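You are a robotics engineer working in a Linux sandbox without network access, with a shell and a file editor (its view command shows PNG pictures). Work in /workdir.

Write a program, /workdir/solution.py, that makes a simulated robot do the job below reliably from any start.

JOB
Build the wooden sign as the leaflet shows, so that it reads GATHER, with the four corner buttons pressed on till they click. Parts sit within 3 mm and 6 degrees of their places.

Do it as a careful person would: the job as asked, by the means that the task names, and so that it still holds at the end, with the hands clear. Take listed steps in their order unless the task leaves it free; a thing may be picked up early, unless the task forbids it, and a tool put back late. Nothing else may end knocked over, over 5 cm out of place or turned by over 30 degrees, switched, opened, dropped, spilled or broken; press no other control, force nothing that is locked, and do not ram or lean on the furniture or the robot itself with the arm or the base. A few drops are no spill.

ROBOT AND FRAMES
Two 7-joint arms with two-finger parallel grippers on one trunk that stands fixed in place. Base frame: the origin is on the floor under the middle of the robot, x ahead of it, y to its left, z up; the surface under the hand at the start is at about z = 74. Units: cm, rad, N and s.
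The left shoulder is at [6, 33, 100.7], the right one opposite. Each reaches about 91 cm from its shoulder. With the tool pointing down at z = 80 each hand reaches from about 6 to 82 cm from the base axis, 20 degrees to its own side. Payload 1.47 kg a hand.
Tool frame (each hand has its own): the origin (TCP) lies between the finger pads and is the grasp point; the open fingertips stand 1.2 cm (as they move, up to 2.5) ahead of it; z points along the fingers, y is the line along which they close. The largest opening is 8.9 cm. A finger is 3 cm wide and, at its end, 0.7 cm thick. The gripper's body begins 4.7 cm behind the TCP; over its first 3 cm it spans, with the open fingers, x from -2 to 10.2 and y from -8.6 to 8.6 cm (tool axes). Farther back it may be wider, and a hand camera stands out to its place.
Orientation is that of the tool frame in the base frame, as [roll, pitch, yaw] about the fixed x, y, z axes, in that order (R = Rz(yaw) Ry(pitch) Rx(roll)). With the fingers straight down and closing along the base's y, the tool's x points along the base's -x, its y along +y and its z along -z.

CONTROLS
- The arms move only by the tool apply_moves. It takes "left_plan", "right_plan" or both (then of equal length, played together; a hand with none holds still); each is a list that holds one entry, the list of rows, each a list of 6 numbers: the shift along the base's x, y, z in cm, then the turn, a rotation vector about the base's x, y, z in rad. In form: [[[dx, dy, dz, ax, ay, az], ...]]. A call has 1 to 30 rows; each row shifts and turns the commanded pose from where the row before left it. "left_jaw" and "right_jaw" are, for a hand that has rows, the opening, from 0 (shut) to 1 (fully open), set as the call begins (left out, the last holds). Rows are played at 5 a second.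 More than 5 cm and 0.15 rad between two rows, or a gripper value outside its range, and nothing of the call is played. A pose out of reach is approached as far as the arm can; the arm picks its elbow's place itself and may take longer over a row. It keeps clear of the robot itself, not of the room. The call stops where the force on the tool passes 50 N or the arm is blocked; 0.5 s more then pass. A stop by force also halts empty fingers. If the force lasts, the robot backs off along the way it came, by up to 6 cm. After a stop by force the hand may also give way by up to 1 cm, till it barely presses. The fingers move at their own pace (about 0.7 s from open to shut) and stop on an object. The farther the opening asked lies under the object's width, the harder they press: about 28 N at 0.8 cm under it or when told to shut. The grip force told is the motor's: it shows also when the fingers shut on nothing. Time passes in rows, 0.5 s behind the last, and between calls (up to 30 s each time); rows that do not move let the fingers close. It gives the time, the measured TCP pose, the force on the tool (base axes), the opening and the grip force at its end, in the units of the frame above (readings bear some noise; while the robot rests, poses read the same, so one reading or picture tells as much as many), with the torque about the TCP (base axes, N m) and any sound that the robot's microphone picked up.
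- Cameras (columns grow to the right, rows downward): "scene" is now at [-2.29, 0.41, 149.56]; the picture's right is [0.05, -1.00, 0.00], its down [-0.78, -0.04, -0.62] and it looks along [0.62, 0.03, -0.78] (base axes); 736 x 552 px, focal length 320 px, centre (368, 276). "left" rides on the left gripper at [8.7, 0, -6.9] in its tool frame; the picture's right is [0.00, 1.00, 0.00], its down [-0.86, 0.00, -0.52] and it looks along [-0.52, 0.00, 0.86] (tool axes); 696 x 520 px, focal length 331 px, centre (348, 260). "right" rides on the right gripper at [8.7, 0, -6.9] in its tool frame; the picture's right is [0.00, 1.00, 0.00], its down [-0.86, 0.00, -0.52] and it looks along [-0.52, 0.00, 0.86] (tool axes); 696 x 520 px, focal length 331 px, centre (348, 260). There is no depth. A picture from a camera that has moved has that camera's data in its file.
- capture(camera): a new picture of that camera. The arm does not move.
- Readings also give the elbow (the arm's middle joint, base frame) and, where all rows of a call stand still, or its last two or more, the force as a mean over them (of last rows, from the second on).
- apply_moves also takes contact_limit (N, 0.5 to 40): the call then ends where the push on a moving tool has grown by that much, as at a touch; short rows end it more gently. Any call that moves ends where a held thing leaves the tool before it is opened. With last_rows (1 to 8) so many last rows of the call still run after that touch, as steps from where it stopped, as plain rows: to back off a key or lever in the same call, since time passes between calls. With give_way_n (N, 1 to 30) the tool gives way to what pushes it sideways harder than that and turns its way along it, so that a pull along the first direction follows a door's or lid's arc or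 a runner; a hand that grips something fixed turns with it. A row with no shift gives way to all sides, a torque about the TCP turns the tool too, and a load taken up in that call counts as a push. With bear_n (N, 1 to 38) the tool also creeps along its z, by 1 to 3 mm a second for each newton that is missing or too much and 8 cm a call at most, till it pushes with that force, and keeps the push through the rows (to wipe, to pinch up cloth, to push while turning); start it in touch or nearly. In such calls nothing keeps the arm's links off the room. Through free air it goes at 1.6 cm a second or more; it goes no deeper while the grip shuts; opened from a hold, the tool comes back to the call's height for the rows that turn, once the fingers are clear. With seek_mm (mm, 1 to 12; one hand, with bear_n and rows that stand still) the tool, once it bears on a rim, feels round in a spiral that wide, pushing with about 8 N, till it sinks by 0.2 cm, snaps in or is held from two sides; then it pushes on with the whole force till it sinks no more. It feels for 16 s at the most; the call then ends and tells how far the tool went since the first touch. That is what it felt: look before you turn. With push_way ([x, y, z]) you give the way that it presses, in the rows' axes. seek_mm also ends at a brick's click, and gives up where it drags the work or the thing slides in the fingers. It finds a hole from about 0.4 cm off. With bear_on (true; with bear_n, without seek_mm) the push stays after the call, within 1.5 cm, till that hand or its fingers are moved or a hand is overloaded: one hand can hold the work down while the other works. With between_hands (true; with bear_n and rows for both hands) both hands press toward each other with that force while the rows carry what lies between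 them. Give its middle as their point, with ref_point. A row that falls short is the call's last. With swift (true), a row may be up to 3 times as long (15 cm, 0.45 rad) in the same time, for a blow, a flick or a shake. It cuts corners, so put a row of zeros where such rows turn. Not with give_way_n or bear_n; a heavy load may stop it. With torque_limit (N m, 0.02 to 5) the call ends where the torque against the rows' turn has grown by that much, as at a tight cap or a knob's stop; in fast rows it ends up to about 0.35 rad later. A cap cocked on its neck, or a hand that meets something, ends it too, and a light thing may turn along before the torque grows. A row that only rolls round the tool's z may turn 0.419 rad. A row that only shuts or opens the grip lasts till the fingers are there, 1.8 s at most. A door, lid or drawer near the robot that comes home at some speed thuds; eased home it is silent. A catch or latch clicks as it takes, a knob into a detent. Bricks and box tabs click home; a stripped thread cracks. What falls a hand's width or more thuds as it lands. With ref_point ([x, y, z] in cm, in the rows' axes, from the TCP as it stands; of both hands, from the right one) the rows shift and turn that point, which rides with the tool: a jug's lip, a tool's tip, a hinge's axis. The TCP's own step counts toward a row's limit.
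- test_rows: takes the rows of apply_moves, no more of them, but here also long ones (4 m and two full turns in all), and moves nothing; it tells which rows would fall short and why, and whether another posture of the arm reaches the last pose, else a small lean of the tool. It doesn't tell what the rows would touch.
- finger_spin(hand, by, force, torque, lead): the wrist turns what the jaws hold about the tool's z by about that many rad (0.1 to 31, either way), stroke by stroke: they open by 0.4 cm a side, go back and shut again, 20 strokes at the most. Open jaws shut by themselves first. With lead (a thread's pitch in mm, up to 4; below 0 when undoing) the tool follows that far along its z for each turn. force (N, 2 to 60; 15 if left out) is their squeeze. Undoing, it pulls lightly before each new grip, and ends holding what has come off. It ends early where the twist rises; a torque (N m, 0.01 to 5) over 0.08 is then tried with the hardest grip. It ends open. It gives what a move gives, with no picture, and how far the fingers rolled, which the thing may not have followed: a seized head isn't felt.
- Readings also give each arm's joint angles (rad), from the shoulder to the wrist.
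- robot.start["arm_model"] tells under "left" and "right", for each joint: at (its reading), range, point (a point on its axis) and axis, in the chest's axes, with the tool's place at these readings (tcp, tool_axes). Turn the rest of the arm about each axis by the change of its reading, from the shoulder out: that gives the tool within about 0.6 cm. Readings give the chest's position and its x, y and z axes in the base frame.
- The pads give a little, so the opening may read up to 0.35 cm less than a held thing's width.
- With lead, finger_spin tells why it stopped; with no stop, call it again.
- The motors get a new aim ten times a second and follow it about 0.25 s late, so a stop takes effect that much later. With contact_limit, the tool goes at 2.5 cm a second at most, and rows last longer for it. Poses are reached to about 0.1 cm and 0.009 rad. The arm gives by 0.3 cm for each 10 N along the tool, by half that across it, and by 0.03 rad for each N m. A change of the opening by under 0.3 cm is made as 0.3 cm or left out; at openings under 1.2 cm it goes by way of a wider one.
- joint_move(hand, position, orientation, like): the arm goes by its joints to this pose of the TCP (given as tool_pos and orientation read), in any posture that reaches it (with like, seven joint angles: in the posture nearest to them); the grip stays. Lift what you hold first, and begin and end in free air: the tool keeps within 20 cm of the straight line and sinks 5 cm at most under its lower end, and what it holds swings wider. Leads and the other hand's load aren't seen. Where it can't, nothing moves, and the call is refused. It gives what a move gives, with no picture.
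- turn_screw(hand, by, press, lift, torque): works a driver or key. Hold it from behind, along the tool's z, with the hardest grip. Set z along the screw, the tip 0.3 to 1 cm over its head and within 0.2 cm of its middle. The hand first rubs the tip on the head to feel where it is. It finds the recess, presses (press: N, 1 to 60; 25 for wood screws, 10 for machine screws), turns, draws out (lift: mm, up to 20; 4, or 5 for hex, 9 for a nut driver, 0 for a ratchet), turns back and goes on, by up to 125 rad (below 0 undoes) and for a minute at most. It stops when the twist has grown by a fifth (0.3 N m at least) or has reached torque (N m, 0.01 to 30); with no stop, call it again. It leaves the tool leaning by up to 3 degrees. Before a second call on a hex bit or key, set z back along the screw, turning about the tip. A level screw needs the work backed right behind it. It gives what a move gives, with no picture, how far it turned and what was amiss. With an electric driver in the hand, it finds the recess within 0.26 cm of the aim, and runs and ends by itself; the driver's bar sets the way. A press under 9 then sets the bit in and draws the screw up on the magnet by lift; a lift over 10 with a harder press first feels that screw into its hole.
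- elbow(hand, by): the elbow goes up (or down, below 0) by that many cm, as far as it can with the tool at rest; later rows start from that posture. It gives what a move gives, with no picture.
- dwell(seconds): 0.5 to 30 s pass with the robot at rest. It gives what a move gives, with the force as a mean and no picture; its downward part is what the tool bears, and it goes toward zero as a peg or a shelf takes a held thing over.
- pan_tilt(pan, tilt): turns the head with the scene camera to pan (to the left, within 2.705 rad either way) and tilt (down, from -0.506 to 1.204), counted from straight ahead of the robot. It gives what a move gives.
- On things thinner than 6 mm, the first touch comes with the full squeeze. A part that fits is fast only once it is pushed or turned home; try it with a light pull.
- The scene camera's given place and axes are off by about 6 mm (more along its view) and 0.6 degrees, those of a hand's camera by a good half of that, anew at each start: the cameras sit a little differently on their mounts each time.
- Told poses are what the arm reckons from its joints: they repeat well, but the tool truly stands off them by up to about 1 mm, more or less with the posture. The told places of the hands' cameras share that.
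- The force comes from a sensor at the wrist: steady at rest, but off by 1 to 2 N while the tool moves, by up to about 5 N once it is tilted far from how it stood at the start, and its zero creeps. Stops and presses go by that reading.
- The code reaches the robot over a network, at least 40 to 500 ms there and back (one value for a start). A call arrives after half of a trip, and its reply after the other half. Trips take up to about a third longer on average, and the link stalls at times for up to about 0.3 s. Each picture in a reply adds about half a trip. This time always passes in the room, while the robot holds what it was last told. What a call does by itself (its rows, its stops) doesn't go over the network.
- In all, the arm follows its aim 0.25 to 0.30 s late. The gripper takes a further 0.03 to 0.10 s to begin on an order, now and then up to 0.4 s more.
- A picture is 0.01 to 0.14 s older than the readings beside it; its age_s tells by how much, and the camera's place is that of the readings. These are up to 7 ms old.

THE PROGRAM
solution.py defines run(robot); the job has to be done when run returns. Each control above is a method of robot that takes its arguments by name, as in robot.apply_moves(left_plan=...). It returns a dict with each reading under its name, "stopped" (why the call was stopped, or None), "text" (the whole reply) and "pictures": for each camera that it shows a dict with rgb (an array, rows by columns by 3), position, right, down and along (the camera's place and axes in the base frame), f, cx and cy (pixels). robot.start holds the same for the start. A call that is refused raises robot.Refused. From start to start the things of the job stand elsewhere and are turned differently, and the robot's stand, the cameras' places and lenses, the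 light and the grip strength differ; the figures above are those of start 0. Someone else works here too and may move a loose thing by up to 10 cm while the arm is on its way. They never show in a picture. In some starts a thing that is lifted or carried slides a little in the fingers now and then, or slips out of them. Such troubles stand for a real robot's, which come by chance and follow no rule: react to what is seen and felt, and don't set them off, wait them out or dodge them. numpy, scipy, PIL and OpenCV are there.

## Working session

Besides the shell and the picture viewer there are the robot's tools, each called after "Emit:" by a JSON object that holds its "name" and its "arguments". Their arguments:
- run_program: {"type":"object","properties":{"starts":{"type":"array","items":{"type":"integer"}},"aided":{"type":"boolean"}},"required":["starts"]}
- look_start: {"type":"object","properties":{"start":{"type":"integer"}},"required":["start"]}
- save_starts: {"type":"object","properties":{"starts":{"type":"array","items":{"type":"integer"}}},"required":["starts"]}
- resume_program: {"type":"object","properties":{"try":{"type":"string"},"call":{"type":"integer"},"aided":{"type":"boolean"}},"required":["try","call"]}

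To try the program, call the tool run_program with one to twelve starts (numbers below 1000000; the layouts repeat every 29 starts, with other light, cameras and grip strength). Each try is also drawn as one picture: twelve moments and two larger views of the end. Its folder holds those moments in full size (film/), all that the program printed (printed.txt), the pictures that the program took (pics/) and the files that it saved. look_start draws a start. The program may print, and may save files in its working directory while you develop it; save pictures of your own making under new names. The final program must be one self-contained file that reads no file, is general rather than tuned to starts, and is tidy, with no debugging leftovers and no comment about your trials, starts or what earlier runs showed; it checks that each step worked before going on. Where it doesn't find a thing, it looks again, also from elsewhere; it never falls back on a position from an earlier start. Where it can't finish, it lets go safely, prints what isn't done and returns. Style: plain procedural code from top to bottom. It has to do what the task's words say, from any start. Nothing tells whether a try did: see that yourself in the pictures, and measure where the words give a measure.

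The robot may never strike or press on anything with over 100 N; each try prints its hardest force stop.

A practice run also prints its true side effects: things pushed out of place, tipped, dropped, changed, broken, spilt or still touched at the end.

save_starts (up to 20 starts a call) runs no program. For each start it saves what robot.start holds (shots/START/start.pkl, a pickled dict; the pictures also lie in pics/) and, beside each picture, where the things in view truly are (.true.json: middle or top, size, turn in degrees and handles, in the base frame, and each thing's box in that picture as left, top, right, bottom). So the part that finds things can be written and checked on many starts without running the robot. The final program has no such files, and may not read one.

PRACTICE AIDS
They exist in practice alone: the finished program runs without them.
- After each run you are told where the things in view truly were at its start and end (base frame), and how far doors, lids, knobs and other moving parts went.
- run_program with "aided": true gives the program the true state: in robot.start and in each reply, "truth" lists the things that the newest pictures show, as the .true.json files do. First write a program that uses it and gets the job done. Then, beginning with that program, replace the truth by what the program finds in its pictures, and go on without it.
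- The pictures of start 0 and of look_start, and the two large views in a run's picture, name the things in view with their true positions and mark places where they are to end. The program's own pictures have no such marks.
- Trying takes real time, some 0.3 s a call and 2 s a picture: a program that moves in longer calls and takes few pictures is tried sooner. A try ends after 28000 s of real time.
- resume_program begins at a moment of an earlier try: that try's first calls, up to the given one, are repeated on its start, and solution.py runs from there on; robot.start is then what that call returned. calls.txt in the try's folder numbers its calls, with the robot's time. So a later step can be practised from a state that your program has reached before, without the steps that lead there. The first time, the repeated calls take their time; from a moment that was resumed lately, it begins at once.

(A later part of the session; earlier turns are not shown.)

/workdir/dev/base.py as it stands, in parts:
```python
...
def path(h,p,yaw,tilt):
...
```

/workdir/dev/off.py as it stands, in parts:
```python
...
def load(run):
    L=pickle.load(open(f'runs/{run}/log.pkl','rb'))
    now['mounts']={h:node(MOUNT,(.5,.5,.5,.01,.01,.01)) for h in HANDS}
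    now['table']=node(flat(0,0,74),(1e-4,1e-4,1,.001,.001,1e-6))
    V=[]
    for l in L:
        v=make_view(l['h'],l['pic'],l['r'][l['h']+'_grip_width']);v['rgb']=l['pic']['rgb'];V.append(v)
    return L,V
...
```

```bash
cd /workdir; cmp solution.py runs/042_start444/solution.py && cmp solution.py runs/041_start346/solution.py && echo "solution.py = tested file"
cat > /tmp/rec.py <<'E'
import cv2,glob,json,numpy as np,os
rows=[];ends=[]
for run in sorted(glob.glob('runs/04[12]_*')):
    fs=sorted(glob.glob(run+'/pics/*.png'),key=lambda f:int(os.path.basename(f).split('_')[0]))[3:]
    T=[float(l.split()[1]) for l in open(run+'/calls.txt') if 'capture' in l]
    P=np.array([json.load(open(f.replace('.png','.json')))['position'] for f in fs])
    tours=[i for i in range(len(fs)) if 'left' in fs[i] and np.linalg.norm(P[i]-P[2])<1.5][1:]
    print(run[-3:],[(int(T[i]),'%s z%.0f'%(os.path.basename(fs[i-1]).split('_')[1][0],P[i-1][2])) for i in tours])
    for i in tours:
        ims=[]
        for k in (i-1,i+8):
            im=cv2.resize(cv2.imread(fs[k]),(232,173),interpolation=cv2.INTER_AREA);cv2.putText(im,'%s %d'%(run[-3:],T[k]),(3,14),0,.5,(0,0,255),2);ims.append(im)
        rows.append(np.hstack(ims+[np.full((173,8,3),255,np.uint8)]))
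    im=cv2.resize(cv2.imread(fs[-3]),(348,260),interpolation=cv2.INTER_AREA);cv2.putText(im,run[-3:],(3,16),0,.6,(0,0,255),2);ends.append(im)
print(len(rows))
rows+=[np.zeros_like(rows[0])]*(-len(rows)%21)
for n in range(0,len(rows),21): cv2.imwrite('/tmp/rec%d.png'%(n//21),np.vstack([np.hstack(rows[i:i+3]) for i in range(n,n+21,3)]))
cv2.imwrite('/tmp/ends.png',np.vstack([np.hstack(ends[i:i+4]) for i in range(0,12,4)]))
E
python /tmp/rec.py
```

```text
solution.py = tested file
346 [(243, 'l z88'), (519, 'r z86'), (935, 'r z100')]
347 [(233, 'l z88'), (610, 'r z86'), (1172, 'r z100'), (1420, 'r z86')]
348 [(183, 'l z88'), (224, 'l z86')]
349 [(343, 'l z88'), (595, 'r z100'), (1482, 'r z86'), (1635, 'r z86')]
350 [(186, 'l z88'), (420, 'r z86')]
351 [(225, 'l z89'), (327, 'l z85'), (1047, 'l z86'), (1190, 'l z86'), (1641, 'r z96'), (1776, 'r z86')]
352 [(328, 'l z88'), (434, 'l z85'), (647, 'r z86'), (1359, 'r z86'), (1489, 'r z88')]
370 [(231, 'l z89'), (973, 'r z96'), (1171, 'r z86')]
353 [(183, 'l z88'), (296, 'l z85'), (809, 'r z88'), (1215, 'r z86'), (1412, 'r z90')]
354 [(221, 'l z88')]
355 [(245, 'l z89'), (632, 'r z86')]
444 [(413, 'l z88')]
38
```

View /tmp/ends.png

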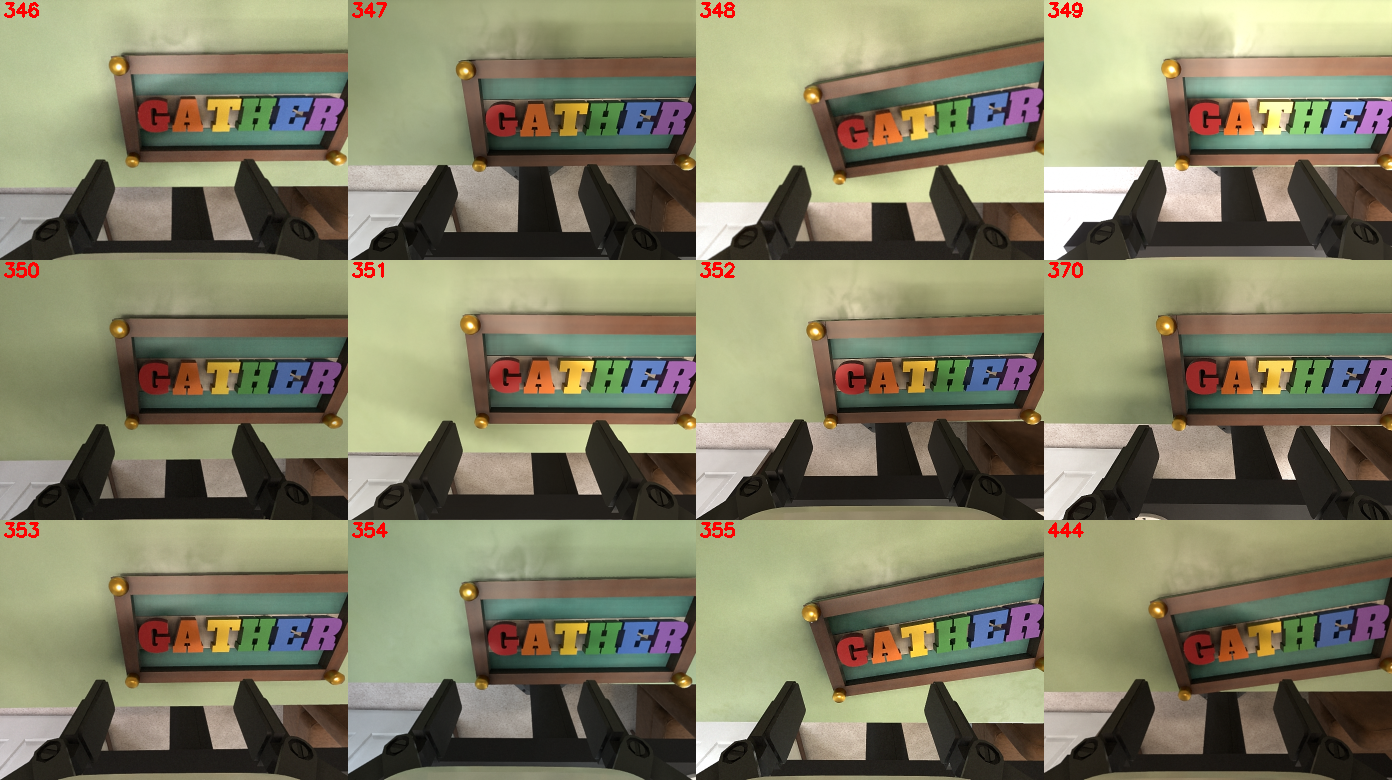

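View /tmp/rec0.png

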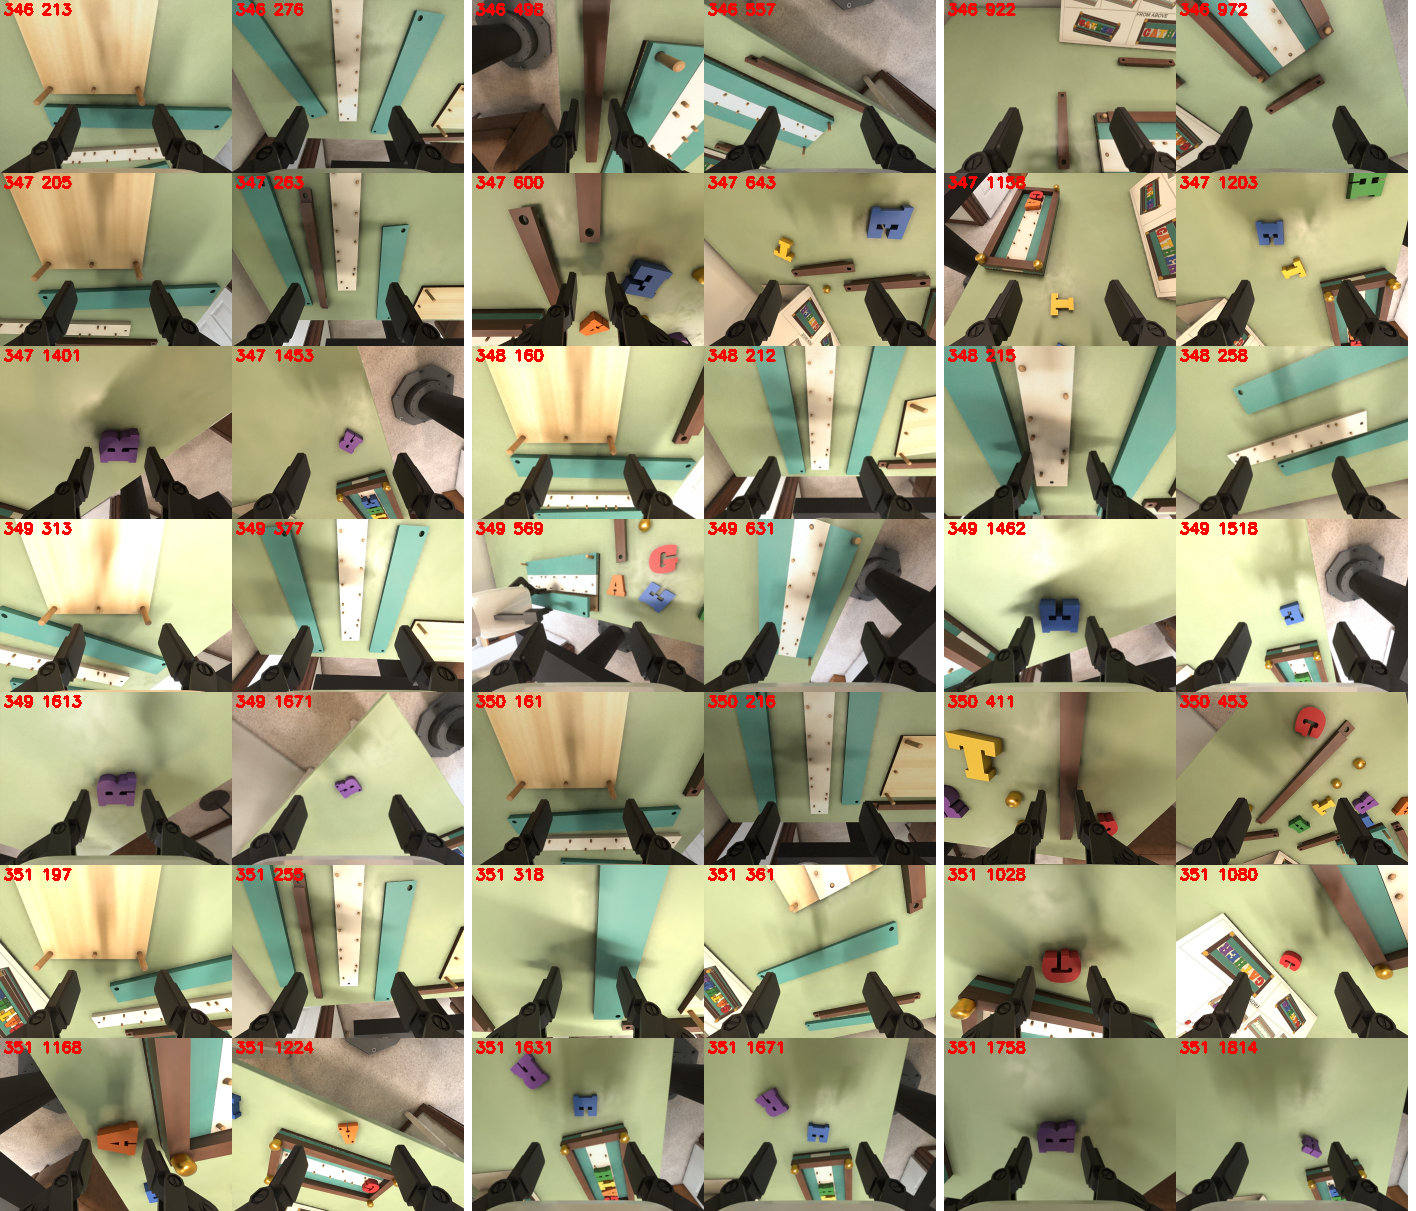

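View /tmp/rec1.png

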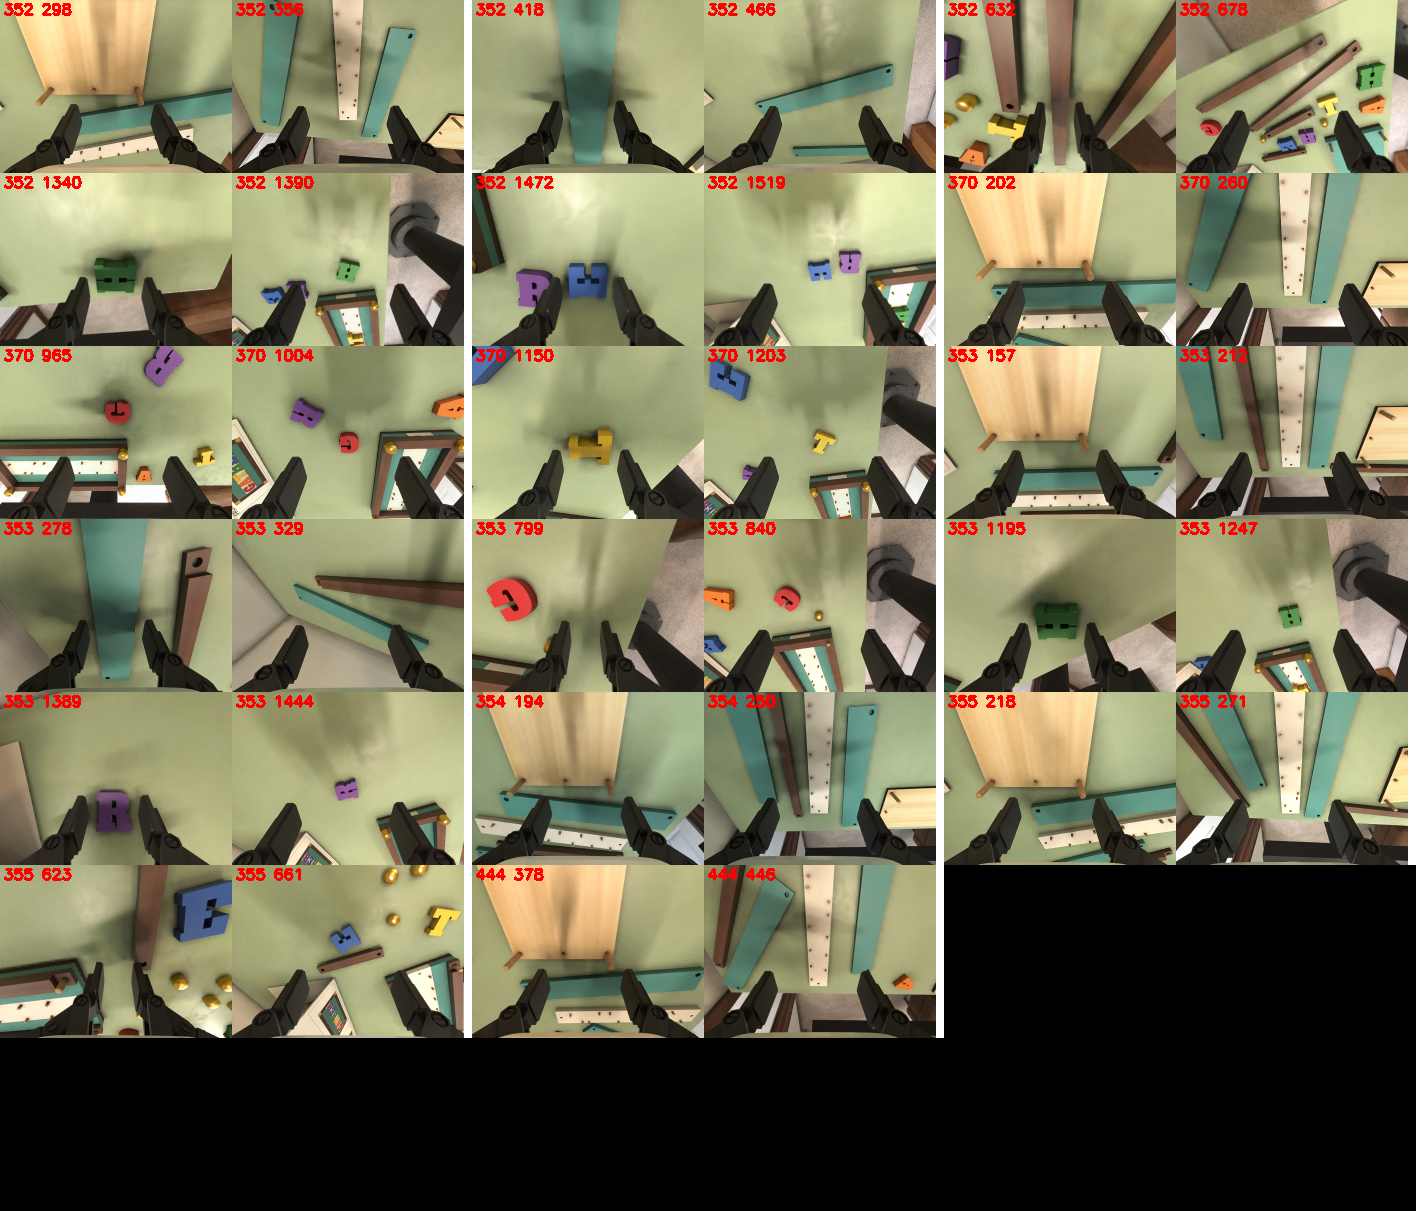

